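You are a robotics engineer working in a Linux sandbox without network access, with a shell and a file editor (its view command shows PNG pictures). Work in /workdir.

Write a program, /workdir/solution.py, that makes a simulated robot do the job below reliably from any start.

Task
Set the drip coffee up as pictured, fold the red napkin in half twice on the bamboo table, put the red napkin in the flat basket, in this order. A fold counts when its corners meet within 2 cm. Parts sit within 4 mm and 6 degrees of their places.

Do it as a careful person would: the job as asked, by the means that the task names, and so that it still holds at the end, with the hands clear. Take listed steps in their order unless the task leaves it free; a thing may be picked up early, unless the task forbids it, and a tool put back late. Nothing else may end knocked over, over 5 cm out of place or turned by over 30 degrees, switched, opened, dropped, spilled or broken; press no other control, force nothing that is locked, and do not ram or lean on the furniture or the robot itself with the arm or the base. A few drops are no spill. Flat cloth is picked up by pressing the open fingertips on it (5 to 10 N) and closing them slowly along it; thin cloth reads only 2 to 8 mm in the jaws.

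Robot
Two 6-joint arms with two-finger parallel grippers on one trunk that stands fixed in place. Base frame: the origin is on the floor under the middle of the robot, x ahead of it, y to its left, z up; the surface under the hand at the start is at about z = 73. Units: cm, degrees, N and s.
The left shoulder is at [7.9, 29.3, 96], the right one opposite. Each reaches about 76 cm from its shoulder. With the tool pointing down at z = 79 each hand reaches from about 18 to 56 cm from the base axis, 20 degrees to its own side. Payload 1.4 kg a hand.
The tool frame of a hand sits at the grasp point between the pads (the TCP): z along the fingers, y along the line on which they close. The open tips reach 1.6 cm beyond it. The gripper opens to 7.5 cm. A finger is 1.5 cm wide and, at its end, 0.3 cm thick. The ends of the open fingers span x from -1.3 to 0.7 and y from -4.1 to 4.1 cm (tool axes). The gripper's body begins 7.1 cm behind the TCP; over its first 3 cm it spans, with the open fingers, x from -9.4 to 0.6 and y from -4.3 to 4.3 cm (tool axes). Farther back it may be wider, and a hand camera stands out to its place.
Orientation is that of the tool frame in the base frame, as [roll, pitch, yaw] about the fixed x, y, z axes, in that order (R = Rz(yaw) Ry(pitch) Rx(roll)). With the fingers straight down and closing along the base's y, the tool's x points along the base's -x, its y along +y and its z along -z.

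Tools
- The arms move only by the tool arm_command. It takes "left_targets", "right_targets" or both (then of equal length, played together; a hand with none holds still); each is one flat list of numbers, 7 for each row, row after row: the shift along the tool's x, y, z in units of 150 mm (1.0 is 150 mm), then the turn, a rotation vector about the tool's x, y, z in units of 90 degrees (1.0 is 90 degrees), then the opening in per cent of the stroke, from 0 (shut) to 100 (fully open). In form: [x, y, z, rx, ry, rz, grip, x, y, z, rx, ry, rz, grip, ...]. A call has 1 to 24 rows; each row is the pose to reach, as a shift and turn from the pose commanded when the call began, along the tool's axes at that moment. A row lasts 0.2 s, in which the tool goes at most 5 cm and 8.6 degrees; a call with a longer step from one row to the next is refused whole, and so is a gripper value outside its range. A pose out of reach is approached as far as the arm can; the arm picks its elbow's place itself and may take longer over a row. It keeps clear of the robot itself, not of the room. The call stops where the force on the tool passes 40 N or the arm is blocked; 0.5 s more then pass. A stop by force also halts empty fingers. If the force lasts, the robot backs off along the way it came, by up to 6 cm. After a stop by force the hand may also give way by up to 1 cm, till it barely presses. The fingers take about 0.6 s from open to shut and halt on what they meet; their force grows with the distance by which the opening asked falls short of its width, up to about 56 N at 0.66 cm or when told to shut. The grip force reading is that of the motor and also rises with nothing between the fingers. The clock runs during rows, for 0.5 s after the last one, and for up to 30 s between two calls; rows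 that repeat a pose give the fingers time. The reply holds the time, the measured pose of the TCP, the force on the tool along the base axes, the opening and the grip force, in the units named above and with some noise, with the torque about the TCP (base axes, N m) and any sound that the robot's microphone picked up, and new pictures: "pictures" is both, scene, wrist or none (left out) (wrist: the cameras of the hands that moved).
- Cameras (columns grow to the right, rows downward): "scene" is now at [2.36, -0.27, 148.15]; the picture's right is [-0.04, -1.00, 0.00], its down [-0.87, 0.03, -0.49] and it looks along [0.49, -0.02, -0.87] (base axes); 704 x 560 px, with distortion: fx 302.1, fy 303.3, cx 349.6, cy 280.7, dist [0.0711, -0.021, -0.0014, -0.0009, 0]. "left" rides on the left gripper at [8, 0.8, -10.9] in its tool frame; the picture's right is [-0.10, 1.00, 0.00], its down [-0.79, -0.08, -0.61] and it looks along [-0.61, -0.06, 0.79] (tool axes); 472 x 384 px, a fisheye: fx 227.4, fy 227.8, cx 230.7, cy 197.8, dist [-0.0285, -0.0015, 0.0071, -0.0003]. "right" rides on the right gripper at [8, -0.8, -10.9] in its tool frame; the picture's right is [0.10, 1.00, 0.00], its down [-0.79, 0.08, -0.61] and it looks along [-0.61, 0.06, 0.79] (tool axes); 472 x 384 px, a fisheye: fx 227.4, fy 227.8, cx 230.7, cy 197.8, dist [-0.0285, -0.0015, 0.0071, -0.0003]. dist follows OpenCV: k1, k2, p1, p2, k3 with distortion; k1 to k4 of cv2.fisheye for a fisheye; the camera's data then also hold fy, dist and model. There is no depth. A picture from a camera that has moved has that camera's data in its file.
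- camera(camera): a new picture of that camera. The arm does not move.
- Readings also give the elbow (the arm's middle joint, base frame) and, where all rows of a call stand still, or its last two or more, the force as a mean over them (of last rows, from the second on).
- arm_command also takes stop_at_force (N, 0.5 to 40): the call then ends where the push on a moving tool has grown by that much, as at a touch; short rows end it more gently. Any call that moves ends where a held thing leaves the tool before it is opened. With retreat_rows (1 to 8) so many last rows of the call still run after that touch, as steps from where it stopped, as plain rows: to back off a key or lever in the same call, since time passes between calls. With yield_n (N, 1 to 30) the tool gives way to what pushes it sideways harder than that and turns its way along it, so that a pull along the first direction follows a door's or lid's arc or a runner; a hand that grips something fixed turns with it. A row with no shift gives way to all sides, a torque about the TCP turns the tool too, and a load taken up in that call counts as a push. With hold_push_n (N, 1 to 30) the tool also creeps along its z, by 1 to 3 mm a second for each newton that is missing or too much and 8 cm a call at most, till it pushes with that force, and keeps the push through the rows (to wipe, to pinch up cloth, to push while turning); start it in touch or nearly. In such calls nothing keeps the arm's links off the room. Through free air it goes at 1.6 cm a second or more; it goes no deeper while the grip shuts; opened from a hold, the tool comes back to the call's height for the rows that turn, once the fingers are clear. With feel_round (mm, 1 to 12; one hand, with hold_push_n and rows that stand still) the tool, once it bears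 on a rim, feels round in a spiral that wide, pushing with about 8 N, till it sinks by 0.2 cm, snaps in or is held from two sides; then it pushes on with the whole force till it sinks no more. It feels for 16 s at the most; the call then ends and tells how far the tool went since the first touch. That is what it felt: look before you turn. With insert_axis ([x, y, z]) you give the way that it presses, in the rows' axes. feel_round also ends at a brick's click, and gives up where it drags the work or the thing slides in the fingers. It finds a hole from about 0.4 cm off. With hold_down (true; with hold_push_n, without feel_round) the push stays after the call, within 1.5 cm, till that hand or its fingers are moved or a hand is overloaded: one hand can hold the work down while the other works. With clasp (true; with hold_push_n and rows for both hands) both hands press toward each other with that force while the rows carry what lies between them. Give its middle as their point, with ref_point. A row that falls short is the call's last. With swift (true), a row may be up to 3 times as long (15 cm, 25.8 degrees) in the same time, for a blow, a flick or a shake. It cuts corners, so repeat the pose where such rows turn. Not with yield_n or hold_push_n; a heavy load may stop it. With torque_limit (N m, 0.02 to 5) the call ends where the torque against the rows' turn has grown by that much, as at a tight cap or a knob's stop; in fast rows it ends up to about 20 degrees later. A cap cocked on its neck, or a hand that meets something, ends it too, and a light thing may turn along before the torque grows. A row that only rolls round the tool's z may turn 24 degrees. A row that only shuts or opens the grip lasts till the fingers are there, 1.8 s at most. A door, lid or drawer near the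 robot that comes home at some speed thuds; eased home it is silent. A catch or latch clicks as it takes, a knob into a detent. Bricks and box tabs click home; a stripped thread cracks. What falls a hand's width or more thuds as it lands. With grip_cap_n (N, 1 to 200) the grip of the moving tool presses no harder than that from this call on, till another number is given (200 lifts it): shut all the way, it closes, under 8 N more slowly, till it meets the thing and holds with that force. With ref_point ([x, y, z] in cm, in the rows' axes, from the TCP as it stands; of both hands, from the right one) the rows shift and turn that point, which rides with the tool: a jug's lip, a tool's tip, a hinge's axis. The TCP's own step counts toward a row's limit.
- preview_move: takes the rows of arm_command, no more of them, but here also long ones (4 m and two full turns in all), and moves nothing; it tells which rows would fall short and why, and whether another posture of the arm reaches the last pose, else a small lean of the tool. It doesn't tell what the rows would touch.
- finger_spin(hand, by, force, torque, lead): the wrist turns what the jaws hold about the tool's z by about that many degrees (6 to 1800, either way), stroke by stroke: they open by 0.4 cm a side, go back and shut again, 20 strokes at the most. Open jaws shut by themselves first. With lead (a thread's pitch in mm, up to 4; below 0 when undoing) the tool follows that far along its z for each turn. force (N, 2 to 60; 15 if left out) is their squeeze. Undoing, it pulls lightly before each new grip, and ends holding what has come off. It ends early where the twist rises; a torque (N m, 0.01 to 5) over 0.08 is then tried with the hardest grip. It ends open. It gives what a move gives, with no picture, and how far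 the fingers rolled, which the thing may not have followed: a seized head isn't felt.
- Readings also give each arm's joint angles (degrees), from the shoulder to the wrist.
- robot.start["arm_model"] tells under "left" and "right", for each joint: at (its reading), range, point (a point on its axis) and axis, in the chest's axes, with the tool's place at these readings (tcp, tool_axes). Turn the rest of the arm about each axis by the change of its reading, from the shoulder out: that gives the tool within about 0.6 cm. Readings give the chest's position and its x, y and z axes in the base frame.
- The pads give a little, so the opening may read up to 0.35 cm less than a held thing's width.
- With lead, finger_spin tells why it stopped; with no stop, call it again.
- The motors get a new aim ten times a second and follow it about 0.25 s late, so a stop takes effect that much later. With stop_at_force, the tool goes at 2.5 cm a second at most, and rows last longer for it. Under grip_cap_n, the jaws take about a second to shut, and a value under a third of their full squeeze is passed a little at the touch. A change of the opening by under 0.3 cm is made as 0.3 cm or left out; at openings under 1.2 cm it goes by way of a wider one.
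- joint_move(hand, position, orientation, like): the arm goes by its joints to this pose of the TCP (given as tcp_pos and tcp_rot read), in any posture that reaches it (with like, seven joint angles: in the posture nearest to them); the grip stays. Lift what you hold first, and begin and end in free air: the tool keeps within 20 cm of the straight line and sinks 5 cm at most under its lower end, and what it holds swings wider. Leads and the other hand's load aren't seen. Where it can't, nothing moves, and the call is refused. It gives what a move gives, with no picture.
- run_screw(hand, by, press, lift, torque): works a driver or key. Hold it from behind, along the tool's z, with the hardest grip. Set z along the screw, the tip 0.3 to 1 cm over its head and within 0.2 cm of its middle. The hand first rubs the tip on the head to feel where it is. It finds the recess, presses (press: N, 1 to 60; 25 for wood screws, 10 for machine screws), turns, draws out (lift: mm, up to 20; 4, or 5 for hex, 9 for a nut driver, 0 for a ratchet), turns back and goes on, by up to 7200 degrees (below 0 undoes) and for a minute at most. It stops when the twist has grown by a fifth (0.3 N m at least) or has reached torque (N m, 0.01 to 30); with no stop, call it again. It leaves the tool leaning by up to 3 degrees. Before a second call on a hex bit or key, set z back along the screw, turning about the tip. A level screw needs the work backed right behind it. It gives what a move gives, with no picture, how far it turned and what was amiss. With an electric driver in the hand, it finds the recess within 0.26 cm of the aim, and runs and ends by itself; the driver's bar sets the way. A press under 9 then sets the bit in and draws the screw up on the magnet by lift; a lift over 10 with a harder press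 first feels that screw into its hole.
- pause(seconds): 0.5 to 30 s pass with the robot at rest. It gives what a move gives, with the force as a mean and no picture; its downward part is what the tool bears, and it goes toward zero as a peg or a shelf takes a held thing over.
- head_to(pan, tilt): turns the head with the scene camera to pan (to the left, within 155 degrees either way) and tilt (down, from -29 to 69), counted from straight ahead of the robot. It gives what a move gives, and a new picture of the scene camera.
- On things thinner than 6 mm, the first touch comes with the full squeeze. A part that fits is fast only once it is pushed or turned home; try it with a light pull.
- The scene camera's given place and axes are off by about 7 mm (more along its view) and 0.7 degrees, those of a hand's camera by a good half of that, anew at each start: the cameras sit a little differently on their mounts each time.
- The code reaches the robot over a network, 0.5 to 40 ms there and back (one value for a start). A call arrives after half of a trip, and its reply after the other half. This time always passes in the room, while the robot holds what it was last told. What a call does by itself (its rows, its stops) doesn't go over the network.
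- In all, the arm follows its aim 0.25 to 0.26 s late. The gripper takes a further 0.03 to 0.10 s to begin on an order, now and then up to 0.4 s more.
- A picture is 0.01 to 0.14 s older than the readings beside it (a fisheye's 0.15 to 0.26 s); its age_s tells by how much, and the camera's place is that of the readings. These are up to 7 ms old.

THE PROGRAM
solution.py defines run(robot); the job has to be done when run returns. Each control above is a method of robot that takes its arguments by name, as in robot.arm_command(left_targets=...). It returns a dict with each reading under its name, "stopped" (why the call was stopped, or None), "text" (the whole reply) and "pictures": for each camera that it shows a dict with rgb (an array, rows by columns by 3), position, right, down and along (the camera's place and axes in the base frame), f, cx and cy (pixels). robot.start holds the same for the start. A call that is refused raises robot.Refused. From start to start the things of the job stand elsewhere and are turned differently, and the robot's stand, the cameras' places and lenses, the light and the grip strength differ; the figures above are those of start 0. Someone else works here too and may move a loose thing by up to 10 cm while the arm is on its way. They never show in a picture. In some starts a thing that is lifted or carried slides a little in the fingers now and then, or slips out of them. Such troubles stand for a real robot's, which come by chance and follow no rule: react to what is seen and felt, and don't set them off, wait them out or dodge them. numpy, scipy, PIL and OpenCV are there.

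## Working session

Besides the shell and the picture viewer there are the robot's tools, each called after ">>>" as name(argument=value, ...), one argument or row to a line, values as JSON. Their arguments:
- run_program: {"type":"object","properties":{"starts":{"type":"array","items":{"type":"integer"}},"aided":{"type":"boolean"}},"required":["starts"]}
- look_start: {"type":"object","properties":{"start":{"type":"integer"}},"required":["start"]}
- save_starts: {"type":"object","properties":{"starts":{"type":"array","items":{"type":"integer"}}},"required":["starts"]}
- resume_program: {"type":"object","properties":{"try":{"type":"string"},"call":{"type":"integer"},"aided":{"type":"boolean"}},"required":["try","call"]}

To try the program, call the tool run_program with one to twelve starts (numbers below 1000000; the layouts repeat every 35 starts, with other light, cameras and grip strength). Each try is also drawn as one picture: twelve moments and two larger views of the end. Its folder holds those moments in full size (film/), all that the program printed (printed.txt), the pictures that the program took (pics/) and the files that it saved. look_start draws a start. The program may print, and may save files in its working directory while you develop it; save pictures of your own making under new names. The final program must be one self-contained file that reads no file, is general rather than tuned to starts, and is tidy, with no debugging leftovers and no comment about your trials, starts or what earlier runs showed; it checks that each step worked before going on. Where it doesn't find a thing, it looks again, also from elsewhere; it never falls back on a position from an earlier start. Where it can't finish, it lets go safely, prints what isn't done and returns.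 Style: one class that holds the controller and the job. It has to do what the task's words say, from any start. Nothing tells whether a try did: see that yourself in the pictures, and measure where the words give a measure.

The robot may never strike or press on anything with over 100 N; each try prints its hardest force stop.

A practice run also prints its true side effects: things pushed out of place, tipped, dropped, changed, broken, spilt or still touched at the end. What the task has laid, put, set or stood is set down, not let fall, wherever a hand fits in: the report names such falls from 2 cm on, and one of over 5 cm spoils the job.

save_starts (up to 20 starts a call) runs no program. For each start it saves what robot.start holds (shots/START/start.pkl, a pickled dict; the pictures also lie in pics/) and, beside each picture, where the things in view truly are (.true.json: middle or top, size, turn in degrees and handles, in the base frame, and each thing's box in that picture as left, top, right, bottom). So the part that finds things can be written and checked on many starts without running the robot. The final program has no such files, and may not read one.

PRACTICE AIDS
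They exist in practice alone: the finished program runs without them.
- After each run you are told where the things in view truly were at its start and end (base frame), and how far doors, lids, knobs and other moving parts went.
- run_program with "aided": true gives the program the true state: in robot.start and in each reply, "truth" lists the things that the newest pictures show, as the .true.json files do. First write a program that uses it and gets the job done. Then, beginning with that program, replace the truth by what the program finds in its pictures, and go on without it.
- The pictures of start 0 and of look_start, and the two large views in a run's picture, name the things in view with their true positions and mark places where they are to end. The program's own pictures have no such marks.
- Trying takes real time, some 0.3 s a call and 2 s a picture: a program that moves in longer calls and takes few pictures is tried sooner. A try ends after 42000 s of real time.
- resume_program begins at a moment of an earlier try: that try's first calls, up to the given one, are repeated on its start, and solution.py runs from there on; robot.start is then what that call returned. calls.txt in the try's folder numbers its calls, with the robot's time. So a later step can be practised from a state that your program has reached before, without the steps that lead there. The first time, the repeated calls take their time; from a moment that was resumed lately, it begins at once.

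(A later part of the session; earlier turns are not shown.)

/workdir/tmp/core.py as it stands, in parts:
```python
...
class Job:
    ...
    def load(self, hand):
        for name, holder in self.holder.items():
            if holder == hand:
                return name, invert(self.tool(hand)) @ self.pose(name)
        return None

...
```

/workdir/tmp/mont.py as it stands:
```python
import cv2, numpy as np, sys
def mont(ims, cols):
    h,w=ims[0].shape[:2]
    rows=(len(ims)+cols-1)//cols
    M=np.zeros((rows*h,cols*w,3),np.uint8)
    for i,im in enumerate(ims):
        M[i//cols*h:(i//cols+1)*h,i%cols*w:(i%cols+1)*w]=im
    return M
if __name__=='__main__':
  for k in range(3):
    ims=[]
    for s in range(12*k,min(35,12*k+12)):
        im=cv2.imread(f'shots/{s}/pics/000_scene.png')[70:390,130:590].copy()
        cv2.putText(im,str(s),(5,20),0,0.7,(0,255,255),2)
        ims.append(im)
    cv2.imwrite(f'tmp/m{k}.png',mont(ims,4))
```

```bash
cd /workdir; cat src/30_vision.py src/35_search.py
```

```text
# ---------------------------------------------------------------- finding edges in a picture

def project(picture, points):
    """The pixels of points given in the camera's frame."""
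    x, y, z = np.moveaxis(points, -1, 0)
    k = picture['dist']
    if picture['model'] == 'fisheye':
        r = np.hypot(x, y) + 1e-9
        angle = np.arctan2(r, z)
        a = np.minimum(angle, 1.3) ** 2
        scale = angle * (1 + a * (k[0] + a * (k[1] + a * (k[2] + a * k[3])))) / r
        u, v = x * scale, y * scale
    else:
        x, y = x / np.maximum(z, 1), y / np.maximum(z, 1)
        a = np.minimum(x * x + y * y, 3)
        scale = 1 + a * (k[0] + a * (k[1] + a * k[4]))
        u = x * scale + 2 * k[2] * x * y + k[3] * (a + 2 * x * x)
        v = y * scale + 2 * k[3] * x * y + k[2] * (a + 2 * y * y)
    return np.stack([u * picture['f'] + picture['cx'], v * picture['fy'] + picture['cy']], -1)


def camera_pose(picture):
    u, _, vt = np.linalg.svd(np.array([picture['right'], picture['down'], picture['along']], float).T)
    pose = shift(*picture['position'])
    pose[:3, :3] = u @ vt
    return pose


def colour_planes(rgb):
    """Brightness, blueness and redness, all free of the exposure."""
    smooth = cv2.GaussianBlur(np.asarray(rgb, np.float32), (0, 0), 0.8)
    grey = smooth.mean(2)
    red, green, blue = np.moveaxis(np.log(smooth + 12), 2, 0)
    light = max(float(np.percentile(grey, 85)), 60.0)
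    return np.dstack([grey / light, blue - (red + green) / 2, red - green])


def sample(image, pixels):
    pixels = np.asarray(pixels, np.float32)
    rows = pixels.reshape(-1, pixels.shape[-2], 2)
    parts = [cv2.remap(image, rows[i:i + 30000], None, cv2.INTER_LINEAR) for i in range(0, len(rows), 30000)]
    return np.concatenate(parts).reshape(pixels.shape[:-1] + image.shape[2:])


def edge_rows(points, along, outward, look):
    """Edge points, one a row: place, tangent, outward direction and look."""
    parts = [np.broadcast_to(part, (len(points), np.shape(part)[-1])) for part in (points, along, outward, look)]
    return np.hstack(parts)


def ring_edges(eye, look, half, radius, height, x=0, y=0, long=0, wide=0):
    count = int(np.clip(14 * radius, 10, 36)) // 4 * 4 if long == 0 else 12
    angles = (np.arange(count) + 0.5) * 2 * np.pi / count
    outward = np.column_stack([np.cos(angles), np.sin(angles), np.zeros(count)])
    points = radius * outward + np.sign(outward) * [long, wide, 0]
    if long:
        run = np.linspace(-1, 1, 13)
        for side in np.array([[1, 0, 0], [0, 1, 0], [-1, 0, 0], [0, -1, 0]]):
            straight = (side + np.outer(run, side[[1, 0, 2]])) * [long, wide, 0] + radius * side
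            points, outward = np.vstack([points, straight]), np.vstack([outward, np.tile(side, (len(run), 1))])
    points = points + [x, y, height]
    sight = (eye - points) / norm(eye - points, axis=1)[:, None]
    facing = (sight * outward).sum(1)
    shows = (facing * half >= (0.25 if look is GROOVE else 0)) & (sight[:, 2] > 0.12)
    return edge_rows(points, np.cross([0, 0, 1], outward), outward, look)[shows]


def wall_edges(eye, look, r0, z0, r1, z1):
    slope = (r1 - r0) / (z1 - z0)
    cosine = (r0 + slope * (eye[2] - z0)) / max(norm(eye[:2]), 1e-6)
    if cosine > 0.6:
        return np.zeros((0, 14))
    share = np.linspace(0, 1, int(2 * (z1 - z0)) + 1)[:, None]
    rows = []
    for side in (1, -1):
        outward = turn(2, heading(eye) + side * np.degrees(np.arccos(max(cosine, -1))))[:3, 0]
        bottom, top = r0 * outward + [0, 0, z0], r1 * outward + [0, 0, z1]
        rows.append(edge_rows(bottom + share * (top - bottom), (top - bottom) / (z1 - z0), outward, look))
    return np.vstack(rows)


def thing_edges(name, eye):
    """The edges of a thing that face an eye, all in the thing's frame."""
    return np.vstack([ring_edges(eye, *ring) for ring in RINGS[name]]
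                     + [wall_edges(eye, *wall) for wall in WALLS.get(name, [])])


def finger_edges(gap):
    rows = []
    for side, (line, outward) in itertools.product((1, -1), ((FINGER_BACK, 1), (FINGER_FACE, -1))):
        line = (line + [0, gap / 2, 0]) * [1, side, 1]
        steps = np.diff(line, axis=0)
        for share in (0.25, 0.75):
            rows.append(edge_rows(line[:-1] + share * steps, steps, [0, side * outward, 0], DARK))
    return np.vstack(rows)


def behind(points, eye, radius, bottom, top):
    """Whether an upright cylinder at the origin hides the points from the eye."""
    ray = eye - points
    rise = np.where(abs(ray[:, 2]) < 1e-6, 1e-6, ray[:, 2])
    first, last = np.sort([(bottom - points[:, 2]) / rise, (top - points[:, 2]) / rise], axis=0)
    first, last = np.maximum(first, 0), np.minimum(last, 1)
    nearest = np.clip(-(points[:, :2] * ray[:, :2]).sum(1) / ((ray[:, :2] ** 2).sum(1) + 1e-9), first, last)
    return (last > first) & (norm(points[:, :2] + nearest[:, None] * ray[:, :2], axis=1) < radius)


def unhidden_edges(name, poses, eye):
    """The edges of a thing that no part hides from the eye. The tumbler hides nothing of itself."""
    edges = thing_edges(name, carry(invert(poses[name]), eye))
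    if name in SEATS and 'server' in poses:
        points = carry(invert(poses['server']) @ poses[name], edges[:, :3])
        edges = edges[(points[:, 2] > RING_TOP + 0.1) | (norm(points[:, :2] - SEATS[name][:2], axis=1) > 3.2)]
    for other in BODIES.keys() & poses.keys() - {'tumbler'}.intersection([name]):
        there = invert(poses[other])
        points, grow = carry(there @ poses[name], edges[:, :3]), (-0.2 if other == name else 0.25)
        hidden = [behind(points, carry(there, eye), r + grow, z0 - grow, z1 + grow) for r, z0, z1 in BODIES[other]
                  if z1 - z0 + 2 * grow > 0]
        edges = edges[~np.any(hidden + [np.zeros(len(edges), bool)], axis=0)]
    return edges


def hand_mask(picture, tool, gap):
    """Ones where a hand camera sees past its own hand; tool is the hand's pose in the camera's frame."""
    mask = np.zeros(picture['planes'].shape[:2], np.uint8)
    cv2.circle(mask, (round(picture['cx']), round(picture['cy'])), 228, 1, -1)
    finger = np.vstack([[[0.5, 0, TIP], [0.5, 0.3, TIP]], FINGER_BACK, [[0.6, 2.6, -5.7], [-8, 0.3, -6]],
                        FINGER_FACE[::-1]]) + [0, gap / 2, 0]
    palm = [[0.6, y, -5.3] for y in range(-6, 7)] + [[4, 7, -9], [6, 3, -11], [6, -3, -11], [4, -7, -9]]
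    for outline in (finger, finger * [1, -1, 1], palm):
        cv2.fillPoly(mask, [np.round(project(picture, carry(tool, outline))).astype(np.int32)], 0)
    mask[round(picture['cy']) + 75:] = 0
    return cv2.erode(mask, np.ones((7, 7), np.uint8)).astype(np.float32)


def in_picture(picture, pose, edges):
    """The edges' pixels, their outward normals in the picture and their half widths in pixels."""
    points = carry(pose, edges[:, :3])
    pixels = project(picture, points)
    along, outward = (project(picture, points + 0.02 * edges[:, i:i + 3] @ pose[:3, :3].T) - pixels for i in (3, 6))
    normals = along[:, ::-1] * [1, -1] / (norm(along, axis=1)[:, None] + 1e-12)
    normals *= np.where((normals * outward).sum(1) < 0, -1, 1)[:, None]
    least = np.where(edges[:, 9] == RIDGE, 1.8, 1.1)
    return pixels, normals, np.maximum(edges[:, 13] * picture['f'] / norm(points, axis=1), least)


def strength(picture, edges, pixels, reach):
    """How much the picture looks like the edges at these pixels, when read at reach to both sides."""
    kind, weights = edges[:, 9], edges[:, 10:13].astype(np.float32)
    inner, middle, outer = (sample(picture['planes'], pixels + k * reach) * weights for k in (-1, 0, 1))
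    step, ridge = (outer - inner).sum(-1), (2 * middle - inner - outer).sum(-1)
    contrast = norm(outer - inner, axis=-1) - 0.04
    return np.choose(kind.astype(int), [step, ridge, contrast, np.maximum(step, 0.6 * contrast)])


def match(picture, pose, edges, offsets, blur=1.0):
    """How well the edges match, from 0 to 1, for each of many offsets in the camera's frame."""
    _, normals, widths = in_picture(picture, pose, edges)
    pixels = project(picture, (carry(pose, edges[:, :3]) + offsets[:, None]).astype(np.float32))
    value = strength(picture, edges, pixels, normals * np.maximum(widths, blur)[:, None])
    return (np.clip(value / 0.3, -0.5, 1) * sample(picture['clear'], pixels)).mean(1)


def best_offset(picture, pose, edges, spread):
    """The offset of the best match among those that the pose's covariance allows."""
    middle = carry(pose, edges[:, :3].mean(0))
    lever = np.hstack([pose[:3, :3], pose[:3, :3] @ np.cross(edges[:, :3].mean(0), np.eye(3)) * np.pi / 180])
    spread = lever @ spread @ lever.T + 0.05 ** 2 * np.eye(3)
    optics = derive(lambda point: project(picture, point), middle, range(3))[1]
    flat = optics @ spread @ optics.T
    variances, axes = np.linalg.eigh(flat)
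    limits = np.minimum(3.5 * np.sqrt(variances) + 1, 70)
    grid = np.array(list(itertools.product(*(np.arange(-(k // 1.3), k // 1.3 + 1) * 1.3 for k in limits))))
    offsets = grid @ (spread @ optics.T @ np.linalg.solve(flat, axes)).T
    score = match(picture, pose, edges, offsets, 1.5) - 0.008 * (grid ** 2 / (variances + 1)).sum(1)
    return offsets[np.argmax(score)]


def nearest_edges(picture, pose, edges, span):
    """For each edge point: where the picture shows it, its normal and whether it was found."""
    pixels, normals, widths = in_picture(picture, pose, edges)
    steps = np.arange(-span, span + 0.01, 0.5)
    value = strength(picture, edges, pixels + steps[:, None, None] * normals, normals * widths[:, None])
    best = np.clip(np.argmax(value * np.exp(-0.5 * (steps[:, None] / span) ** 2), 0), 1, len(steps) - 2)
    before, peak, after = (value[best + k, np.arange(len(edges))] for k in (-1, 0, 1))
    offset = 0.5 * (before - after) / np.minimum(before - 2 * peak + after, -1e-6)
    found = (peak > 0.07) & (abs(offset) < 1.5) & (sample(picture['clear'], pixels) > 0.9)
    return pixels + (steps[best] + 0.5 * np.clip(offset, -1.5, 1.5))[:, None] * normals, normals, found


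def fit_edges(picture, pose, spread, edges_at):
    """Fits a thing's pose in the camera's frame, from a guess with covariance spread.

    Returns the pose, the share of its edges that were found, and the picture's evidence as a
    matrix and a vector whose difference for a twist of that pose is a standard normal error.
    """
    guess = pose
    pose = shift(*best_offset(picture, pose, edges_at(pose), spread)) @ pose
    for span in (5, 4, 3, 2, 2):
        edges = edges_at(pose)
        if len(edges) < 6:
            return pose, 0.0, None
        pixels, normals, found = nearest_edges(picture, pose, edges, span)
        zoom = picture['f'] / norm(carry(pose, edges[:, :3]), axis=1)
        noise = np.hypot(0.25, np.clip(0.3 * edges[:, 13], 0.025, 0.04) * zoom)
        for _ in range(2):
            miss, slope = derive(
                lambda v: ((project(picture, carry(pose @ twist(v), edges[:, :3])) - pixels) * normals).sum(1),
                np.zeros(6), range(6))
            weight = found / (1 + (miss / (noise * span * 0.6)) ** 2) / noise / np.sqrt(max(found.sum() / 14, 1))
            matrix, vector = slope * weight[:, None], -miss * weight
            back = untwist(invert(pose) @ guess)
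            gain = np.linalg.solve(np.eye(6) + spread @ matrix.T @ matrix, spread @ matrix.T)
            step = back + gain @ (vector - matrix @ back)
            pose, vector, miss = pose @ twist(step), vector - matrix @ step, miss + slope @ step
    basis, matrix = np.linalg.qr(matrix)
    return pose, np.mean(found & (abs(miss) < 2.5 * noise)), (matrix, basis.T @ vector)


def table_tint(picture):
    planes = picture['planes'][picture['clear'] > 0]
    wood = planes[(planes[:, 0] > 0.8) & (planes[:, 1] < -0.15) & (planes[:, 1] > -0.5)]
    return np.median(wood, axis=0) * [0, 1, 1] if len(wood) > 500 else np.array([0, -0.33, 0.12])


def likeness(picture, pose, name, offsets):
    """How well a thing's colours match, from 0 to 1, for each of many offsets in the camera's frame."""
    angles = np.arange(6) * np.pi / 3
    spots = np.array([[r * np.cos(a), r * np.sin(a), *rest] for r, *rest in COLOURS[name] for a in angles])
    seen = sample(picture['planes'], project(picture, carry(pose, spots[:, :3]) + offsets[:, None]))
    miss = (seen - picture['tint'] - spots[:, 3:]) / [0.17, 0.13 if name == 'tea' else 0.06, 0.04]
    return np.exp(-(miss ** 2).sum(-1) / 4).mean(1)


def search_table(picture, camera, name):
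    """Likely poses of a thing that stands anywhere on the table, the best match first."""
    step = 0.4 if name in BODIES else 0.8
    yaws = {'server': range(0, 180, 9), 'basket': range(0, 90, 9)}.get(name, [0])
    tile = np.array(list(itertools.product(np.arange(-6, 6, step), np.arange(-6, 6, step), [0])))
    seen, finds = invert(camera), []
    for x, y in itertools.product(range(24, 80, 12), range(-60, 42, 12)):
        colour = likeness(picture, seen @ shift(x, y, TABLE), name, tile @ seen[:3, :3].T)
        grid, colour = tile[colour > 0.2], colour[colour > 0.2]
        for yaw in yaws if len(grid) else []:
            pose = shift(x, y, TABLE) @ turn(2, yaw)
            edges = unhidden_edges(name, {name: pose}, camera[:3, 3])
            edges = edges if name in BODIES else edges[edges[:, 9] == STEP]
            score = colour * match(picture, seen @ pose, edges, grid @ seen[:3, :3].T, 3.5 * step)
            for _ in range(2):
                best = np.argmax(score)
                finds.append((score[best], shift(*grid[best]) @ pose))
                score[norm(grid - grid[best], axis=1) < 3] = -1
    poses = []
    for score, pose in sorted(finds, key=lambda find: -find[0])[:200]:
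        if score > 0.05 and all(norm(pose[:3, 3] - other[:3, 3]) > 2.5 for other in poses):
            poses.append(pose)
    return poses[:4] + [pose @ turn(2, 180) for pose in poses[:4] if name == 'server']


def find_on_table(picture, camera, name):
    """The search's poses, fitted and scored, the best first."""
    def edges_at(pose):
        return unhidden_edges(name, {name: camera @ pose}, camera[:3, 3])

    finds, none = [], np.zeros((1, 3))
    for pose in search_table(picture, camera, name):
        pose = fit_edges(picture, invert(camera) @ pose, np.diag([0.4, 0.4, 0.05, 0.3, 0.3, 4]) ** 2, edges_at)[0]
        score = match(picture, pose, edges_at(pose), none) * likeness(picture, pose, name, none)
        finds.append((score[0], camera @ pose))
    return sorted(finds, key=lambda find: -find[0])
```

```bash
cd /workdir; cat src/40_plan.py src/60_coffee.py; cat tmp/dbg.py; cat build.sh
```

```text
# ---------------------------------------------------------------- room to move

# The coffee in the card's order: each part's support, its height on it, and how deep it dips in.
STACKING = {'tumbler': ('server', BOARD, 0.7), 'phin': ('tumbler', 7.25, 0.55), 'press': ('phin', 1.95, 4.15),
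            'lid': ('phin', 5.4, 0.7), 'pot': ('server', BOARD, 0.7), 'tea': ('server', BOARD, 0.7)}
# How each part is held: its width in the jaws and the height of the fingertips on it.
GRIPS = {'tumbler': (5.5, 5.2), 'phin': (5.4, 3.5), 'press': (1.2, 2.7), 'lid': (1.45, 1.8),
         'pot': (4.1, 2.3), 'tea': (4.6, 2.3)}
PAD = np.array([-0.35, 0, 0.9])
GRIP_FORCE = 35
# Flat things as rounded boxes: corner radius, bottom, top and half the straight lengths.
SLABS = {'server': [(2.07, 0, RING_TOP, 6.4, 4.7)], 'basket': [(1.5, 0, 2.4, 8.5, 8.5)],
         'card': [(0.1, 0, 31, 5, 28)], 'table': [(0.1, -30, 0, 200, 200)]}
CARD = shift(8.3) @ turn(1, 28) @ shift(5)  # it leans back, close behind the server
HAND_BALLS = np.array([[x, y, -8.6, 1.3] for x in (-0.6, -4.4, -8.2) for y in (-3.9, 0, 3.9)]
                      + [[-4.4, 0, z, 3.3] for z in (-12, -17, -22)]
                      + [[8.7, 0.8, -12.2, 2.3], [8.7, -0.8, -12.2, 2.3], [5, 0, -13, 1.3], [2, 0, -13, 1.3]])
FINGER_BALLS = np.array([[0.7 - r - share * (2 - 2 * r + 0.86 * (TIP - z)), r, z, r] for share in (0, 0.5, 1)
                         for z, r in ((1.4, 0.2), (0, 0.3), (-1.5, 0.45), (-3, 0.75), (-4.5, 1.1), (-6, 1.3))])


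def opening(name):
    return min(GRIPS[name][0] + 2.2, STROKE)


def seat(name, poses):
    support, height, _ = STACKING[name]
    return poses[support] @ shift(*SEATS.get(name, (0, 0))[:2], height)


def supports(name):
    return {STACKING[name][0]} | supports(STACKING[name][0]) if name in STACKING else set()


def grip_pose(name, foot, yaw, lean):
    """The tool's pose for holding a part that stands upright at foot."""
    pose = tool_pose([0, 0, 0], yaw, lean)
    axis, lowest = carry(pose, PAD), carry(pose, [0.5, 0, TIP])
    return shift(*(foot - [axis[0], axis[1], lowest[2] - GRIPS[name][1]])) @ pose


def distance(balls, name, pose):
    """The least distance of balls (x, y, z, radius in the last axis) from a thing."""
    points = carry(invert(pose), balls[..., :3])
    least = np.inf
    for radius, bottom, top, *straight in BODIES.get(name) or SLABS[name]:
        out = norm(np.maximum(abs(points[..., :2]) - (straight or 0), 0), axis=-1) - radius
        up = np.maximum(points[..., 2] - top, bottom - points[..., 2])
        gap = np.hypot(np.maximum(out, 0), np.maximum(up, 0)) + np.minimum(np.maximum(out, up), 0)
        least = min(least, (gap - balls[..., 3]).min())
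    return least


def clearance(tools, gap, poses, spared=(), load=None):
    """The least distance of the hand from the things, over the given tool poses.

    load is a held part's name and pose in the tool. It and the fingers' ends may touch the spared things.
    """
    fingers = np.vstack([(FINGER_BALLS + [0, gap / 2, 0, 0]) * [1, side, 1, 1] for side in (1, -1)])
    ends, body = fingers[fingers[:, 2] > -2], np.vstack([fingers[fingers[:, 2] <= -2], HAND_BALLS])
    if load:
        rim = [[r * np.cos(a), r * np.sin(a), z] for r, bottom, top in BODIES[load[0]] for z in (bottom, top)
               for a in np.arange(10) * np.pi / 5]
        ends = np.vstack([ends, np.column_stack([carry(load[1], rim), np.zeros(len(rim))])])
    balls = np.vstack([body, ends])
    balls = np.array([np.column_stack([carry(tool, balls[:, :3]), balls[:, 3]]) for tool in tools])
    return min(distance(balls[:, :len(body)] if name in spared else balls, name, pose)
               for name, pose in poses.items() if not (load and name == load[0]))


def outward(hand, point):
    """The level direction from a shoulder to a point."""
    way = np.array([point[0] - 6, point[1] + 30 * SIDE[hand], 0])
    return way / norm(way)


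def best_yaw(hand, name, foot, lean, poses, spared, rise):
    """The merit and the yaw of the best way to come down on a part's place by rise."""
    options = [(-np.inf, 0.0)]
    for swing in range(-90, 91, 10):
        yaw = heading(outward(hand, foot)) + swing
        tools = [shift(z=z) @ grip_pose(name, foot, yaw, lean) for z in (0, rise / 2, rise)]
        slack = min(leeway(hand, tools[0]), leeway(hand, tools[2]))
        if slack > 2:
            room = clearance(tools, opening(name), poses, spared)
            merit = min(room, 1.2) * 2 + min(room, 3) * 0.3 + min(slack, 10) / 8 - abs(swing) / 150
            options.append((merit - 10 * (room < 0.4), yaw))
    return max(options)


def plan_part(name, poses, hands=SIDE):
    """The best merit, hand, lean, and yaws for taking and for setting a part; the merit is over 0 if it can be done."""
    others = {other: pose for other, pose in poses.items() if other != name}
    plans = []
    for hand, lean in itertools.product(hands, range(10, 57, 4)):
        down, yaw_down = best_yaw(hand, name, seat(name, poses)[:3, 3], lean, others, supports(name),
                                  STACKING[name][2] + 1)
        if down > -5:
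            up, yaw_up = best_yaw(hand, name, poses[name][:3, 3], lean, others, supports(name), 4)
            plans.append((min(up, down) + 0.2 * max(up, down) - lean / 50, hand, lean, yaw_up, yaw_down))
    return max(plans, default=(-np.inf, None, 0, 0, 0))


def plan_coffee(poses, names):
    """The merit of the worst step in setting up these parts."""
    poses, merits = dict(poses), []
    for name in names:
        merits.append(plan_part(name, poses)[0])
        poses[name] = seat(name, poses)
    return min(merits)


def steps_between(start, end, stride, angle):
    change = untwist(invert(start) @ end)
    return int(np.ceil(max(norm(change[:3]) / stride, norm(change[3:]) / angle, 1e-6)))


def plan_route(hand, start, goal, gap, poses, spared=(), load=None):
    """Waypoints that rise, cross and come down, as low as the things allow; and their clearance."""
    def raised(pose, height, back):
        low, out = pose[2, 3], outward(hand, pose[:3, 3])
        pose = shift(*-back * out) @ shift(z=max(height - low, 0)) @ pose
        for _ in range(20):
            q = joints(hand, pose)
            step = (float(body_room(hand, q) < 2.5) - (q[2] < 30)) * out - [0, 0, q[3] > 85 and pose[2, 3] > low + 1]
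            if not step.any():
                break
            pose = shift(*step) @ pose
        return pose

    wanted = min(2.5, clearance([start, goal], gap, poses, spared, load) - 0.1)
    lowest, routes = max(start[2, 3], goal[2, 3]), []
    for height, back in itertools.product(np.arange(lowest, max(lowest + 5, 103), 2), (0, 5, 10)):
        way = [start, raised(start, height, 0), raised(goal, height, back), goal]
        if back:
            way.insert(3, raised(goal, min(height, goal[2, 3] + 4), 0))
        tools = [blend(a, b, share) for a, b in zip(way, way[1:])
                 for share in np.linspace(0, 1, steps_between(a, b, 1.5, 6) + 1)[1:]]
        over = [tool for tool in tools if min(norm((tool - end)[:2, 3]) for end in (start, goal)) > 1.5]
        room = min(clearance(tools, gap, poses, spared, load) - wanted,
                   clearance(over, gap, poses, (), load) - min(wanted, 1.5) if over else 0)
        room += min(0, min(leeway(hand, tool) for tool in tools) - 0.5)
        routes.append((room, way[1:]))
        if room >= 0:
            break
    room, way = max(routes, key=lambda route: route[0])
    return way, room + wanted

    # ------------------------------------------------------------ the coffee

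    def off_seat(self, name):
        """A part's distance from its place, level and in height, and its tilt."""
        miss = invert(seat(name, self.poses())) @ self.pose(name)
        return norm(miss[:2, 3]), miss[2, 3], np.degrees(np.arccos(min(miss[2, 2], 1)))

    def between_pads(self, hand, name, x):
        held = invert(self.tool(hand, x)) @ self.pose(name, x)
        return np.array([carry(held, [0, 0, GRIPS[name][1] + 1])[1] / 0.06, held[1, 2] / np.radians(0.7)])

    def holds(self, hand, name):
        return abs(self.reading[hand + '_finger_gap'] - GRIPS[name][0]) < 0.7

    def withdraw(self, hand, rise, **options):
        """Draws a hand back from a thing: upward, and along the fingers where they lean."""
        start = self.tool(hand)
        back = -start[:3, 2] * [1, 1, 0]
        self.go(hand, shift(*(back * rise * 0.7)) @ shift(z=rise) @ start, speed=1.5, **options)

    def take(self, name, hand, yaw, lean):
        """Grips a part and lifts it a little."""
        def grip(rise=0.0):
            return shift(z=rise) @ grip_pose(name, self.pose(name)[:3, 3], yaw, lean)

        self.park('left' if hand == 'right' else 'right')
        above = HEIGHTS[name] - GRIPS[name][1] + 3
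        planned = self.pose(name)[:3, 3]
        self.travel(hand, grip(above), gap=opening(name), look=True)
        if name in self.missed or norm(self.pose(name)[:3, 3] - planned) > 1.5:
            raise RuntimeError(f'the {name} has been moved')
        self.go(hand, grip(above), grip(0.3), speed=1.5, look=True)
        for _ in range(5):
            if name not in self.missed and (abs(grip() - self.tool(hand))[:3, 3] < [0.2, 0.2, 0.3]).all():
                break
            self.nudge(hand, grip(), look=True)
        if name in self.missed or norm((grip() - self.tool(hand))[:3, 3]) > 0.7:
            raise RuntimeError(f'the {name} is not between the fingers')
        self.fingers(hand, GRIPS[name][0] + 0.5, 2, grip_cap_n=GRIP_FORCE)
        self.fingers(hand, 0, 1, grip_cap_n=GRIP_FORCE)
        if not self.holds(hand, name):
            raise RuntimeError(f'the fingers missed the {name}')
        self.forget(name, 1, [0.15, 0.15, 0.03, 1.5, 1.5, 0])
        self.learn(lambda x: self.between_pads(hand, name, x), hand, name)
        self.hand_over(name, hand)
        self.go(hand, shift(z=2) @ self.tool(hand), speed=1.0, look=True)

    def holding_at(self, hand, foot, yaw):
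        """The hand's pose that has the held part upright at foot."""
        back = invert(self.load(hand)[1])
        return shift(*foot) @ turn(2, yaw + 90 - heading(back[:2, 1])) @ back

    def let_go(self, name, hand, rest):
        """Opens the fingers on a part that should come to rest at the given pose, and looks at it."""
        self.fingers(hand, GRIPS[name][0] + 0.5, 3)
        self.put(name, rest, [0.12, 0.12, 0.1, 1.5, 1.5, 0])
        self.fingers(hand, min(GRIPS[name][0] + 1.3, STROKE), 2, look=True)
        self.withdraw(hand, HEIGHTS[name] - GRIPS[name][1] + 2, look=True)

    def set_down(self, name, hand, yaw):
        """Brings the held part over its place, lowers it in and lets go."""
        depth = STACKING[name][2]

        def over(rise):
            return self.holding_at(hand, seat(name, self.poses())[:3, 3] + [0, 0, rise], yaw)

        def step(rise, wiggle=0.0):
            for support in supports(name):
                self.loosen(support, 0.02 + wiggle / 5, 0.15)
            self.nudge(hand, over(rise), wiggle, look=True)
            return self.off_seat(name)[:2]

        self.travel(hand, over(depth + 2), supports(name), speed=2.0, look=True)
        if 'server' in self.missed:
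            self.survey()
            self.travel(hand, over(depth + 2), supports(name), speed=2.0, look=True)
        level, height, _ = self.off_seat(name)
        for attempt in range(4):
            for _ in range(7):
                if level < 0.1 and height < depth + 1.0:
                    break
                level, height = step(max(depth + 0.6, height - 0.7))
            stalls = 0
            while height > (0.5 if name == 'press' else 0.15) and stalls < (1 if height < 0.3 else 4):
                before = height
                level, height = step(max(height - 0.9, -0.2), 0.17 * max(stalls - 1 + attempt, 0) * (stalls > 0))
                stalls += height > before - 0.12
            if height < max(0.35, depth / 4):
                break
            level, height = step(depth + 1.2)
        else:
            raise RuntimeError(f'the {name} does not go into its place')
        self.let_go(name, hand, seat(name, self.poses()))

    def put_back(self, hand):
        """Stands a held part on a free spot of the table."""
        name = self.load(hand)[0]
        yaw, foot = heading(-self.tool(hand)[:2, 0]), self.origin
        self.travel(hand, self.holding_at(hand, foot + [0, 0, 1.5], yaw), speed=2.0, look=True)
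        for _ in range(5):
            if self.pose(name)[2, 3] > foot[2] + 0.15:
                self.nudge(hand, self.holding_at(hand, foot, yaw), look=True)
        self.let_go(name, hand, shift(*self.pose(name)[:2, 3], foot[2]))

    def place(self, name):
        merit, hand, lean, yaw_up, yaw_down = plan_part(name, self.poses())
        if merit < 0:
            raise RuntimeError(f'there is no room to handle the {name}')
        self.origin = self.pose(name)[:3, 3]
        self.take(name, hand, yaw_up, lean)
        self.set_down(name, hand, yaw_down)
        level, height, tilt = self.off_seat(name)
        if level > 0.3 or abs(height) > 0.35 or tilt > 4 or name in self.missed:
            raise RuntimeError(f'the {name} does not sit in its place')
        self.placed.append(name)

    def recover(self):
        """Lets go safely, takes the hands away and looks at everything again."""
        for hand in SIDE:
            if self.load(hand):
                self.put_back(hand)
            elif self.gap[hand] == 0:
                self.fingers(hand, min(self.reading[hand + '_finger_gap'] + 1.5, STROKE))
        self.survey()

    def attempt(self, step, *arguments):
        """Does a step of the job, trying again after troubles."""
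        for tries in range(6):
            try:
                if tries:
                    self.recover()
                return step(*arguments)
            except RuntimeError as trouble:
                print(trouble)
                last = trouble
        raise last

    def run(self):
        for hand in SIDE:
            self.see_fingers(hand, self.robot.start['pictures'][hand])
        self.attempt(self.survey)
        self.fixtures['card'] = shift(*self.pose('server')[:3, 3]) @ CARD
        for name in STACKING:
            self.attempt(self.place, name)
        for hand in SIDE:
            self.park(hand)


def run(robot):
    Job(robot).run()


# ======== DEBUG WRAPPER (development only)
import pickle, time, sys, traceback, copy
np.set_printoptions(precision=2, suppress=True, linewidth=220)
NM = {'server': 'coffee server', 'basket': 'flat basket', 'phin': 'phin cup', 'tea': 'small tea cup', 'pot': 'milk pot', 'lid': 'phin lid', 'press': 'phin press', 'tumbler': 'small tumbler'}
_fit = fit_edges
SHARES = []
def fit_edges(*a):
    r = _fit(*a); SHARES.append(r[1]); return r
class Dbg(Job):
    def __init__(s, robot):
        s.f = open('out.txt', 'w'); s.pk = open('log.pkl', 'wb'); s.truth = {}; s.n = 0; s.nobs = 0; s.t0 = time.time()
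        Job.__init__(s, robot); s.take_truth(robot.start)
    def P(s, *a): print(*a, file=s.f, flush=True)
    def take_truth(s, r):
        for t in r.get('truth') or []: s.truth[t['name']] = t
    def where(s): return '>'.join(f.name for f in traceback.extract_stack() if f.name in Job.__dict__ and f.name not in ('run', 'note', 'play', 'glide', 'attempt', 'place', 'step', 'observe', 'go'))[-40:]
    def state(s): return copy.deepcopy({k: v for k, v in s.__dict__.items() if k not in ('robot', 'f', 'pk', 'pictures', 'reading')} | {'reading': {k: v for k, v in s.reading.items() if k not in ('pictures', 'text')}})
    def note(s, r):
        s.n += 1; s.take_truth(r); Job.note(s, r)
    def play(s, rows, look=False, **o):
        try: return Job.play(s, rows, look, **o)
        finally: s.report(rows)
    def report(s, rows):
        r = s.reading
        for h in rows:
            s.P('#%d t%.0f w%.0f' % (s.n, r['clock'], time.time() - s.t0), s.where(), h[0], len(rows[h]), s.tool(h)[:3, 3], 'lag', (s.read(h) - s.aim[h])[:3, 3], 'F', r[h + '_force'], 'gap', r[h + '_finger_gap'], r[h + '_finger_force'], (r['stopped'] or ''.join(str(v) for k, v in r.items() if 'out of reach' in k))[:90])
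    def see(s, c, name):
        k = len(SHARES); r = Job.see(s, c, name)
        if SHARES[k:]: s.line += ' %s%s%s' % (name[:3], {True: ':', False: '!', None: '?'}[r], '/'.join('%d' % (100 * v) for v in SHARES[k:]))
        return r
    def observe(s, c, p):
        pickle.dump(dict(i=s.nobs, n=s.n, where=s.where(), cam=c, pic={k: v for k, v in p.items() if k != 'rgb'}, png=cv2.imencode('.png', p['rgb'])[1], state=s.state()), s.pk); s.pk.flush()
        s.line = ''; r = Job.observe(s, c, p); extra = ''
        for name in STACKING:
            if name in s.anchor and name not in s.placed and all(n in s.anchor for n in supports(name)):
                d = s.pose(name)[:3, 3] - seat(name, s.poses())[:3, 3]; extra = ' | %s off %s tilt %.1f' % (name, d, s.off_seat(name)[2])
                sup = STACKING[name][0]
                if NM[name] in s.truth and NM[sup] in s.truth:
                    def mid(n): return carry(s.pose(n), [0, 0, {'server': .95}.get(n) or max(b[2] for b in BODIES[n]) / 2])
                    extra += ' ERR %s ttilt %s' % (mid(name) - mid(sup) - np.subtract(s.truth[NM[name]]['centre'], s.truth[NM[sup]]['centre']), s.truth[NM[name]].get('tilt'))
                break
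        s.P('  obs%d' % s.nobs, c[0], s.line, extra); s.nobs += 1
        return r
def run(robot):
    j = Dbg(robot); import builtins
    def pr(*a, **k):
        if 'file' not in k: j.P('>>', *a)
        else: builtins.print(*a, **k)
    globals()['print'] = pr
    try: j.run()
    except Exception:
        j.P(traceback.format_exc()); print(traceback.format_exc()[-100:])
    j.P('END', j.n, time.process_time())
#!/bin/bash
cd /workdir; cat src/[0-9]*.py > tmp/core.py
cp tmp/core.py solution.py; for f in "$@"; do cat tmp/$f.py >> solution.py; done
python3 -c "import ast;ast.parse(open('/workdir/solution.py').read())"
```

```bash
cd /workdir; grep -H '>>' runs/015_*/out.txt | head -30; cat tmp/lg.py; cat tmp/rp.py; ls runs/015_start41 runs/015_start41/film; tail -3 runs/015_start41/calls.txt
```

```text
import sys,re,glob
run=sys.argv[1];a=int(sys.argv[2]) if len(sys.argv)>2 else 0;b=int(sys.argv[3]) if len(sys.argv)>3 else 9999
L=open(glob.glob('/workdir/runs/'+run+'/out.txt')[0]).read().split('\n');obs=''
def sq(s): return re.sub(r'\s+',' ',s).replace('[ ','[').replace(' ]',']').replace('0.','.').replace('. ',' ')
def sq(s): return re.sub(r'(?<![\d])0\.(?=\d)','.',re.sub(r'\s+',' ',s).replace('[ ','[').replace(' ]',']'))
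for l in L:
    if l.startswith('  obs'): obs+=' '+sq(l.strip().replace('tilt ','t').replace('obs','o'));continue
    m=re.match(r'#(\d+) t(\d+) w\d+ (\S*) (\w) (\d+) (\[.*?\]) lag (\[.*?\]) F (\[.*?\]) gap (\S+) (\S+) ?(.*)',l)
    if m:
        if a<=int(m[1])<=b: print(m[1],m[3][-14:],m[4],sq(m[6]) if 'v' in sys.argv else '','L'+sq(m[7]) if 'v' in sys.argv else '','F'+m[8].replace(' ','') if 'f' in sys.argv else '','g'+m[9],m[11],obs)
        obs=''
    elif l.strip() and not l.startswith('  ') : print(obs,l[:200]);obs=''
import pickle,cv2,numpy as np,sys,glob,copy
sys.path.insert(0,'/workdir/tmp')
import core as c
from core import *
from mont import mont
from shapefit import drawfit,NM
np.set_printoptions(precision=2,suppress=True,linewidth=170)
def load(run):
    L=[];f=open(glob.glob('/workdir/runs/'+run+'/log.pkl')[0],'rb')
    while True:
        try: L.append(pickle.load(f))
        except Exception: break
    return L
def pic(e): return dict(e['pic'],rgb=cv2.imdecode(e['png'],1))
def job(e):
    j=Job.__new__(Job);j.__dict__.update(copy.deepcopy(e['state']));j.pictures={};return j
def show(j,cam,sc=2,names=None):
    p=j.pictures[cam];P={n:j.pose(n) for n in j.anchor}
    return drawfit(p,p['rgb'],j.eye(cam),P,sc,names)
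def crop(j,cam,name,im,sc,half=110,z=3):
    u=project(j.pictures[cam],carry(invert(j.eye(cam))@j.pose(name),[0,0,z]))
    x,y=int(u[0]*sc),int(u[1]*sc);h=int(half*sc)
    im=cv2.copyMakeBorder(im,h,h,h,h,0);return im[max(y,0):max(y,0)+2*h,max(x,0):max(x,0)+2*h]
if __name__=='__main__':
    L=load(sys.argv[1]);name=sys.argv[2];ims=[];sc=float(sys.argv[3]);half=int(sys.argv[4])
    for a in sys.argv[5:]:
        raw=a.endswith('r');e=L[int(a.rstrip('r'))];j=job(e);j.observe(e['cam'],pic(e))
        im=show(j,e['cam'],sc,['basket'] if raw else None)
        if raw: im=cv2.resize(pic(e)['rgb'][...,::-1],None,fx=sc,fy=sc,interpolation=cv2.INTER_CUBIC)
        if name!='all': im=crop(j,e['cam'],name,im,sc,half)
        im=np.ascontiguousarray(im);cv2.putText(im,a,(5,20),0,.7,(0,255,255),2);ims.append(im)
    cv2.imwrite('/workdir/tmp/a.png',mont(ims,max(1,min(len(ims),1400//ims[0].shape[1]))))
runs/015_start41:
calls.txt
film
film.png
log.pkl
out.txt
pics
printed.txt
solution.py

runs/015_start41/film:
00_0s.png
01_16s.png
02_43s.png
03_65s.png
04_89s.png
05_110s.png
06_142s.png
07_172s.png
08_224s.png
09_263s.png
10_334s.png
11_378s.png
154 371.3 s arm_command
155 373.3 s arm_command
156 378.3 s arm_command
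```

```bash
cd /workdir; ls runs/015_start41/pics | head; ls runs/009_start6 runs/009_start6/pics | head -60; cat tmp/e1.py; cat tmp/sh2.py; cat tmp/mont.py; cat shots/6/*.true.json | head -0; ls shots/6 shots/6/*
```

```text
000_left.json
000_left.png
000_right.json
000_right.png
000_scene.json
000_scene.png
004_scene.json
004_scene.png
005_right.json
005_right.png
runs/009_start6:
calls.txt
film
film.png
log.pkl
out.txt
pics
printed.txt
solution.py

runs/009_start6/pics:
000_left.json
000_left.png
000_right.json
000_right.png
000_scene.json
000_scene.png
002_scene.json
002_scene.png
003_scene.json
003_scene.png
004_left.json
004_left.png
004_right.json
004_right.png
008_left.json
008_left.png
008_right.json
008_right.png
010_left.json
010_left.png
010_right.json
010_right.png
011_scene.json
011_scene.png
013_scene.json
013_scene.png
015_scene.json
015_scene.png
016_left.json
016_left.png
016_right.json
016_right.png
017_scene.json
017_scene.png
018_left.json
018_left.png
018_right.json
018_right.png
019_left.json
019_left.png
019_right.json
019_right.png
022_scene.json
022_scene.png
VAR={6:dict(ax='x',gap=50,inn=1.6,side=2.0),7:dict(ax='y',gap=50,inn=1.3,side=3.0),12:dict(ax='x',gap=35,inn=1.6,side=2.0),
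     21:dict(ax='x',gap=60,inn=1.0,side=2.0),9:dict(ax='d',gap=45,inn=1.8,side=1.8),1:dict(ax='y',gap=35,inn=1.3,side=2.5)}
def run(robot):
    k=which(robot,VAR);v=VAR[k];b=B(robot);b.P(k,v,os.getcwd())
    try: go(b,v)
    finally: b.save()
def go(b,v):
    b.park();b.note(b.r.head_to(pan=5,tilt=60),'head');C=b.look('c0')
    o=np.argsort(C[:,0]);near=sorted(o[:2],key=lambda i:-C[i,1]);far=sorted(o[2:],key=lambda i:-C[i,1])
    ey=C[near[0]]-C[near[1]];ey[2]=0;ey/=np.linalg.norm(ey);ex=V(ey[1],-ey[0],0);a=np.degrees(np.arctan2(ex[1],ex[0]))
    G={};R={}
    for h,i in zip(('left','right'),near):
        G[h]=V(C[i,:2],0)+v['inn']*ex+SG[h]*v['side']*ey
        R[h]=ori(a+SG[h]*{'x':90,'y':0,'d':135-180}[v['ax']]*(1))
        if v['ax']=='d': R[h]=ori(a+SG[h]*-45)
    at=lambda z,g=None,d=0:{h:(G[h]+V(0,0,z)+d,R[h],g) for h in SG}
    b.path([at(90,v['gap']),at(76.5)],hold=1,tag='hover',pictures='wrist')
    b.path([{h:(b.cmd[h][0]+G[h]+V(0,0,75.2)-b.pose(h)[0],) for h in SG}],hold=1,tag='fix')
    b.path([at(0) and {h:() for h in SG}],nmin=6,hold_push_n=7,tag='press')
    b.path([{h:(None,None,0) for h in SG}],nmin=10,hold_push_n=7,tag='pinch',pictures='wrist')
    b.sync(*SG,dz=-1)
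    b.path([at(79,None,0*ex)],v=2,tag='lift',pictures='wrist');C=b.look('lift')
    edge=b.truth['bamboo table']['top'][0]-34.5
    pull=max(0,C[far,0].mean()-(edge+19))
    b.path([at(81,None,-(pull-1.5)*ex)],v=2,tag='pull');C=b.look('pull')
    E={h:V(C[i,:2],0)-v['inn']*0.5*ex+SG[h]*v['side']*ey for h,i in zip(('left','right'),far)}
    S={h:b.cmd[h][0]*[1,1,0] for h in SG};W=[]
    for f,z in [(.2,85),(.45,87.5),(.7,84),(.9,79),(1,76.3)]:
        W.append({h:(p:=S[h]+(E[h]-S[h])*f+V(0,0,z),reach(h,p,R[h])) for h in SG})
    b.path(W[:2],v=2.5,tag='mid');b.look('mid')
    b.path(W[2:],v=2.5,hold=1,tag='over',pictures='wrist');b.look('over')
    b.path([{h:(None,None,45) for h in SG}],nmin=4,hold=1,tag='open',pictures='wrist')
    b.path([{h:(p:=b.cmd[h][0]+V(0,0,8),reach(h,p,R[h])) for h in SG}],v=2.5,tag='up',pictures='wrist')
    b.park();b.look('fold1')
import sys,pickle,cv2,numpy as np
sys.path.insert(0,'/workdir/tmp')
from mont import mont
# usage: sh2.py run starts(comma) cols scale tag:cam ...
ims=[];sc=float(sys.argv[4])
for st in sys.argv[2].split(','):
    L=pickle.load(open(f'/workdir/runs/{sys.argv[1]}_start{st}/log.pkl','rb'))
    for tag,r,c in L:
        for cam,p in (r.get('pictures') or {}).items():
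            if f'{tag}:{cam[0]}' in sys.argv[5:]:
                im=p['rgb'][...,::-1]
                if cam=='scene':
                    from cam import proj
                    t=[t for t in r['truth'] if t['name']=='red napkin'][0];u=proj(p,t['centre'])
                    im=cv2.resize(cv2.getRectSubPix(np.ascontiguousarray(im),(160,125),tuple(u)),(320,250),interpolation=cv2.INTER_CUBIC)
                else: im=im[30:280,70:390][::-1,::-1]
                im=cv2.resize(im,None,fx=sc,fy=sc,interpolation=cv2.INTER_CUBIC); cv2.putText(im,f'{st} {tag}:{cam[0]}',(5,15),0,.5,(0,255,255),1); ims.append(im)
cv2.imwrite('/workdir/tmp/a.png',mont(ims,int(sys.argv[3])))
import cv2, numpy as np, sys
def mont(ims, cols):
    h,w=ims[0].shape[:2]
    rows=(len(ims)+cols-1)//cols
    M=np.zeros((rows*h,cols*w,3),np.uint8)
    for i,im in enumerate(ims):
        M[i//cols*h:(i//cols+1)*h,i%cols*w:(i%cols+1)*w]=im
    return M
if __name__=='__main__':
  for k in range(3):
    ims=[]
    for s in range(12*k,min(35,12*k+12)):
        im=cv2.imread(f'shots/{s}/pics/000_scene.png')[70:390,130:590].copy()
        cv2.putText(im,str(s),(5,20),0,0.7,(0,255,255),2)
        ims.append(im)
    cv2.imwrite(f'tmp/m{k}.png',mont(ims,4))
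shots/6/start.pkl

shots/6:
pics
start.pkl

shots/6/pics:
000_left.json
000_left.png
000_left.true.json
000_right.json
000_right.png
000_right.true.json
000_scene.json
000_scene.png
000_scene.true.jsoncat: 'shots/6/*.true.json': No such file or directory
```

View /workdir/runs/015_start41/film/11_378s.png

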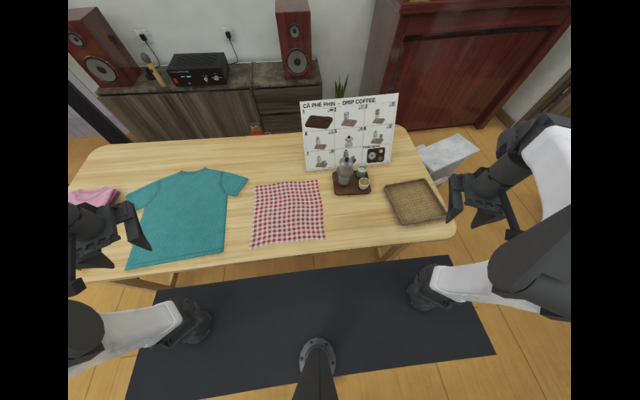

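```bash
cd /workdir; cat tmp/col.py | head -30; python3 - <<'E'
import json,numpy as np
np.set_printoptions(precision=1,suppress=True,linewidth=200)
for s in range(35):
    T={}
    for c in ('left','right','scene'):
        d=json.load(open(f'shots/{s}/pics/000_{c}.true.json'))
        for t in (d if isinstance(d,list) else d.get('things',d)): T[t['name']]=t
    if s==0:
        for k in ('red napkin','teal t-shirt','flat basket','bamboo table','coffee leaflet'): print(T.get(k))
    n=T['red napkin'];C=np.array(n['own_corners'])[:,:2]
    o=np.argsort(C[:,0]);near=sorted(o[:2],key=lambda i:-C[i,1]);far=sorted(o[2:],key=lambda i:-C[i,1])
    sv=T['coffee server'];b=T['flat basket'];ts=T.get('teal t-shirt',{})
    print(s,'edge %.1f'%(T['bamboo table']['top'][0]-39.5),'NL',C[near[0]],'NR',C[near[1]],'FL',C[far[0]],'FR',C[far[1]],'srv',np.array(sv['centre'][:2]),'bask',np.array(b['centre'][:2]),round(b.get('yaw',0)), 'ts',np.array(ts.get('centre',[0,0])[:2]))
E
```

```text
import pickle,cv2,numpy as np,sys,json
sys.path.insert(0,'/workdir/tmp')
from fit0 import *
def truth(s): return {t['name']:t for c in ['left','right','scene'] for t in json.load(open(f'/workdir/shots/{s}/pics/000_{c}.true.json'))['things']}
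if __name__=='__main__':
  rows=[];
  for s in range(0,35,2):
    S=pickle.load(open(f'shots/{s}/start.pkl','rb'));T=truth(s);p=S['pictures']['scene']
    pose=coarse(p,chans(p['rgb']),np.ones((560,704),bool),T,G,campose(p),campose(p)[0]) if 0 else campose(p)
    pose,M,e=fit(p,'scene',T,G,campose(p)[0]);ims=[]
    for n in ['small tumbler','phin cup','phin press','phin lid','milk pot','small tea cup']:
        u=proj(p,T[n]['centre'],pose);ims.append(cv2.resize(cv2.getRectSubPix(p['rgb'],(40,40),tuple(u))[...,::-1],None,fx=2.5,fy=2.5,interpolation=cv2.INTER_CUBIC))
    rows.append(np.vstack(ims))
  cv2.imwrite('tmp/a.png',np.hstack(rows))
{'name': 'red napkin', 'centre': [46.7, 19.9, 73.0], 'corners': [[30.3, 34.8, 73.1], [31.8, 4.6, 73.1], [62.1, 5.6, 73.1], [60.6, 35.8, 73.1]], 'top_z': 73.2, 'own_corners': [[30.3, 34.8, 73.1], [31.8, 4.6, 73.1], [62.1, 5.6, 73.1], [60.6, 35.8, 73.1]], 'lies_open': 1.0, 'box': [211, 229, 328, 330]}
None
{'name': 'flat basket', 'centre': [43.6, -31.4, 74.2], 'size': [20.0, 20.0, 2.4], 'yaw': -91.0, 'tilt': 0, 'foot_top_z': [73.0, 75.4], 'box': [416, 244, 501, 310]}
{'name': 'bamboo table', 'top': [60.0, 36.5, 73.0], 'size': [161.0, 69.0], 'yaw': -90.0}
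None
0 edge 20.5 NL [30.3 34.8] NR [31.8  4.6] FL [60.6 35.8] FR [62.1  5.6] srv [54.8 -5.6] bask [ 43.6 -31.4] -91 ts [0 0]
1 edge 25.5 NL [34.8 25.3] NR [38.  -4.8] FL [65.  27.9] FR [68.2 -2.1] srv [ 61.7 -20.1] bask [ 48.1 -43.2] -91 ts [0 0]
2 edge 25.5 NL [31.4 38.1] NR [30.1  7.9] FL [61.7 36.2] FR [60.4  6. ] srv [61.3 -5. ] bask [ 45.3 -32.7] -99 ts [0 0]
3 edge 25.5 NL [33.8 32.6] NR [35.1  2.3] FL [64.1 33.3] FR [65.4  3. ] srv [ 61.6 -13.7] bask [ 53.9 -37.5] -92 ts [0 0]
4 edge 25.5 NL [36. 38.] NR [34.8  7.8] FL [66.3 36.3] FR [65.1  6.1] srv [67. -5.] bask [ 45.9 -33.3] -85 ts [0 0]
5 edge 30.5 NL [43.5 28.6] NR [42.5 -1.7] FL [73.8 26.9] FR [72.8 -3.3] srv [ 70.4 -15. ] bask [ 53.5 -42.6] -90 ts [0 0]
6 edge 20.5 NL [29.3 23.1] NR [29.8 -7.2] FL [59.6 23. ] FR [60.2 -7.3] srv [ 56.1 -22.8] bask [ 42.6 -47.4] -85 ts [0 0]
7 edge 15.5 NL [22.8 23.2] NR [21. -7.] FL [53.  20.9] FR [51.3 -9.3] srv [ 51.9 -24.5] bask [ 35.7 -47.6] -91 ts [0 0]
8 edge 15.5 NL [26.1 30.3] NR [28.   0.1] FL [56.4 31.7] FR [58.4  1.5] srv [ 50.9 -15.8] bask [ 37.7 -37.7] -93 ts [0 0]
9 edge 30.5 NL [39.  23.4] NR [36.3 -6.7] FL [69.2 20. ] FR [ 66.5 -10.1] srv [ 64.5 -24. ] bask [ 54.  -48.4] -94 ts [0 0]
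10 edge 25.5 NL [32.7 38.7] NR [32.4  8.4] FL [63.  37.8] FR [62.8  7.6] srv [65.5 -5.9] bask [ 45.8 -32.6] -92 ts [0 0]
11 edge 20.5 NL [27.7 39. ] NR [26.5  8.8] FL [58.  37.2] FR [56.8  7. ] srv [55.7 -7.2] bask [ 41.9 -32.8] -88 ts [0 0]
12 edge 25.5 NL [33.3 27.4] NR [32.8 -2.9] FL [63.6 26.3] FR [63.2 -3.9] srv [ 61.4 -17.6] bask [ 46.  -42.3] -90 ts [0 0]
13 edge 25.5 NL [34.6 41.8] NR [34.3 11.5] FL [64.9 40.9] FR [64.7 10.7] srv [58.  -4.6] bask [ 49.9 -29.1] -90 ts [0 0]
14 edge 25.5 NL [36.3 33.9] NR [35.2  3.6] FL [66.6 32.2] FR [65.6  2. ] srv [ 59.5 -14. ] bask [ 51.1 -37.7] -93 ts [0 0]
15 edge 25.5 NL [32.3 36. ] NR [32.8  5.8] FL [62.6 36. ] FR [63.2  5.8] srv [60.5 -4.2] bask [ 54.9 -32.8] -88 ts [0 0]
16 edge 30.5 NL [40.9 23.9] NR [38.9 -6.2] FL [71.2 21.3] FR [69.1 -8.9] srv [ 65.5 -25.1] bask [ 54.5 -48. ] -83 ts [0 0]
17 edge 30.5 NL [39.6 26.8] NR [39.3 -3.5] FL [69.9 25.9] FR [69.7 -4.3] srv [ 66.1 -21.6] bask [ 51.1 -42.9] -86 ts [0 0]
18 edge 30.5 NL [42.1 36.9] NR [43.8  6.6] FL [72.4 37.9] FR [74.1  7.7] srv [67.1 -9.7] bask [ 51.7 -33.4] -88 ts [0 0]
19 edge 20.5 NL [29.4 30.9] NR [31.9  0.7] FL [59.7 32.8] FR [62.2  2.7] srv [ 62.2 -14. ] bask [ 41.  -37.3] -90 ts [0 0]
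20 edge 20.5 NL [28.8 38.1] NR [25.7  8. ] FL [58.9 34.5] FR [55.9  4.4] srv [54.5 -9. ] bask [ 37.8 -32.6] -91 ts [0 0]
21 edge 25.5 NL [31.3 27.3] NR [32.4 -2.9] FL [61.6 27.9] FR [62.8 -2.3] srv [ 59.7 -15. ] bask [ 47.9 -42. ] -85 ts [0 0]Traceback (most recent call last):
  File "<stdin>", line 13, in <module>
KeyError: 'bamboo table'
```

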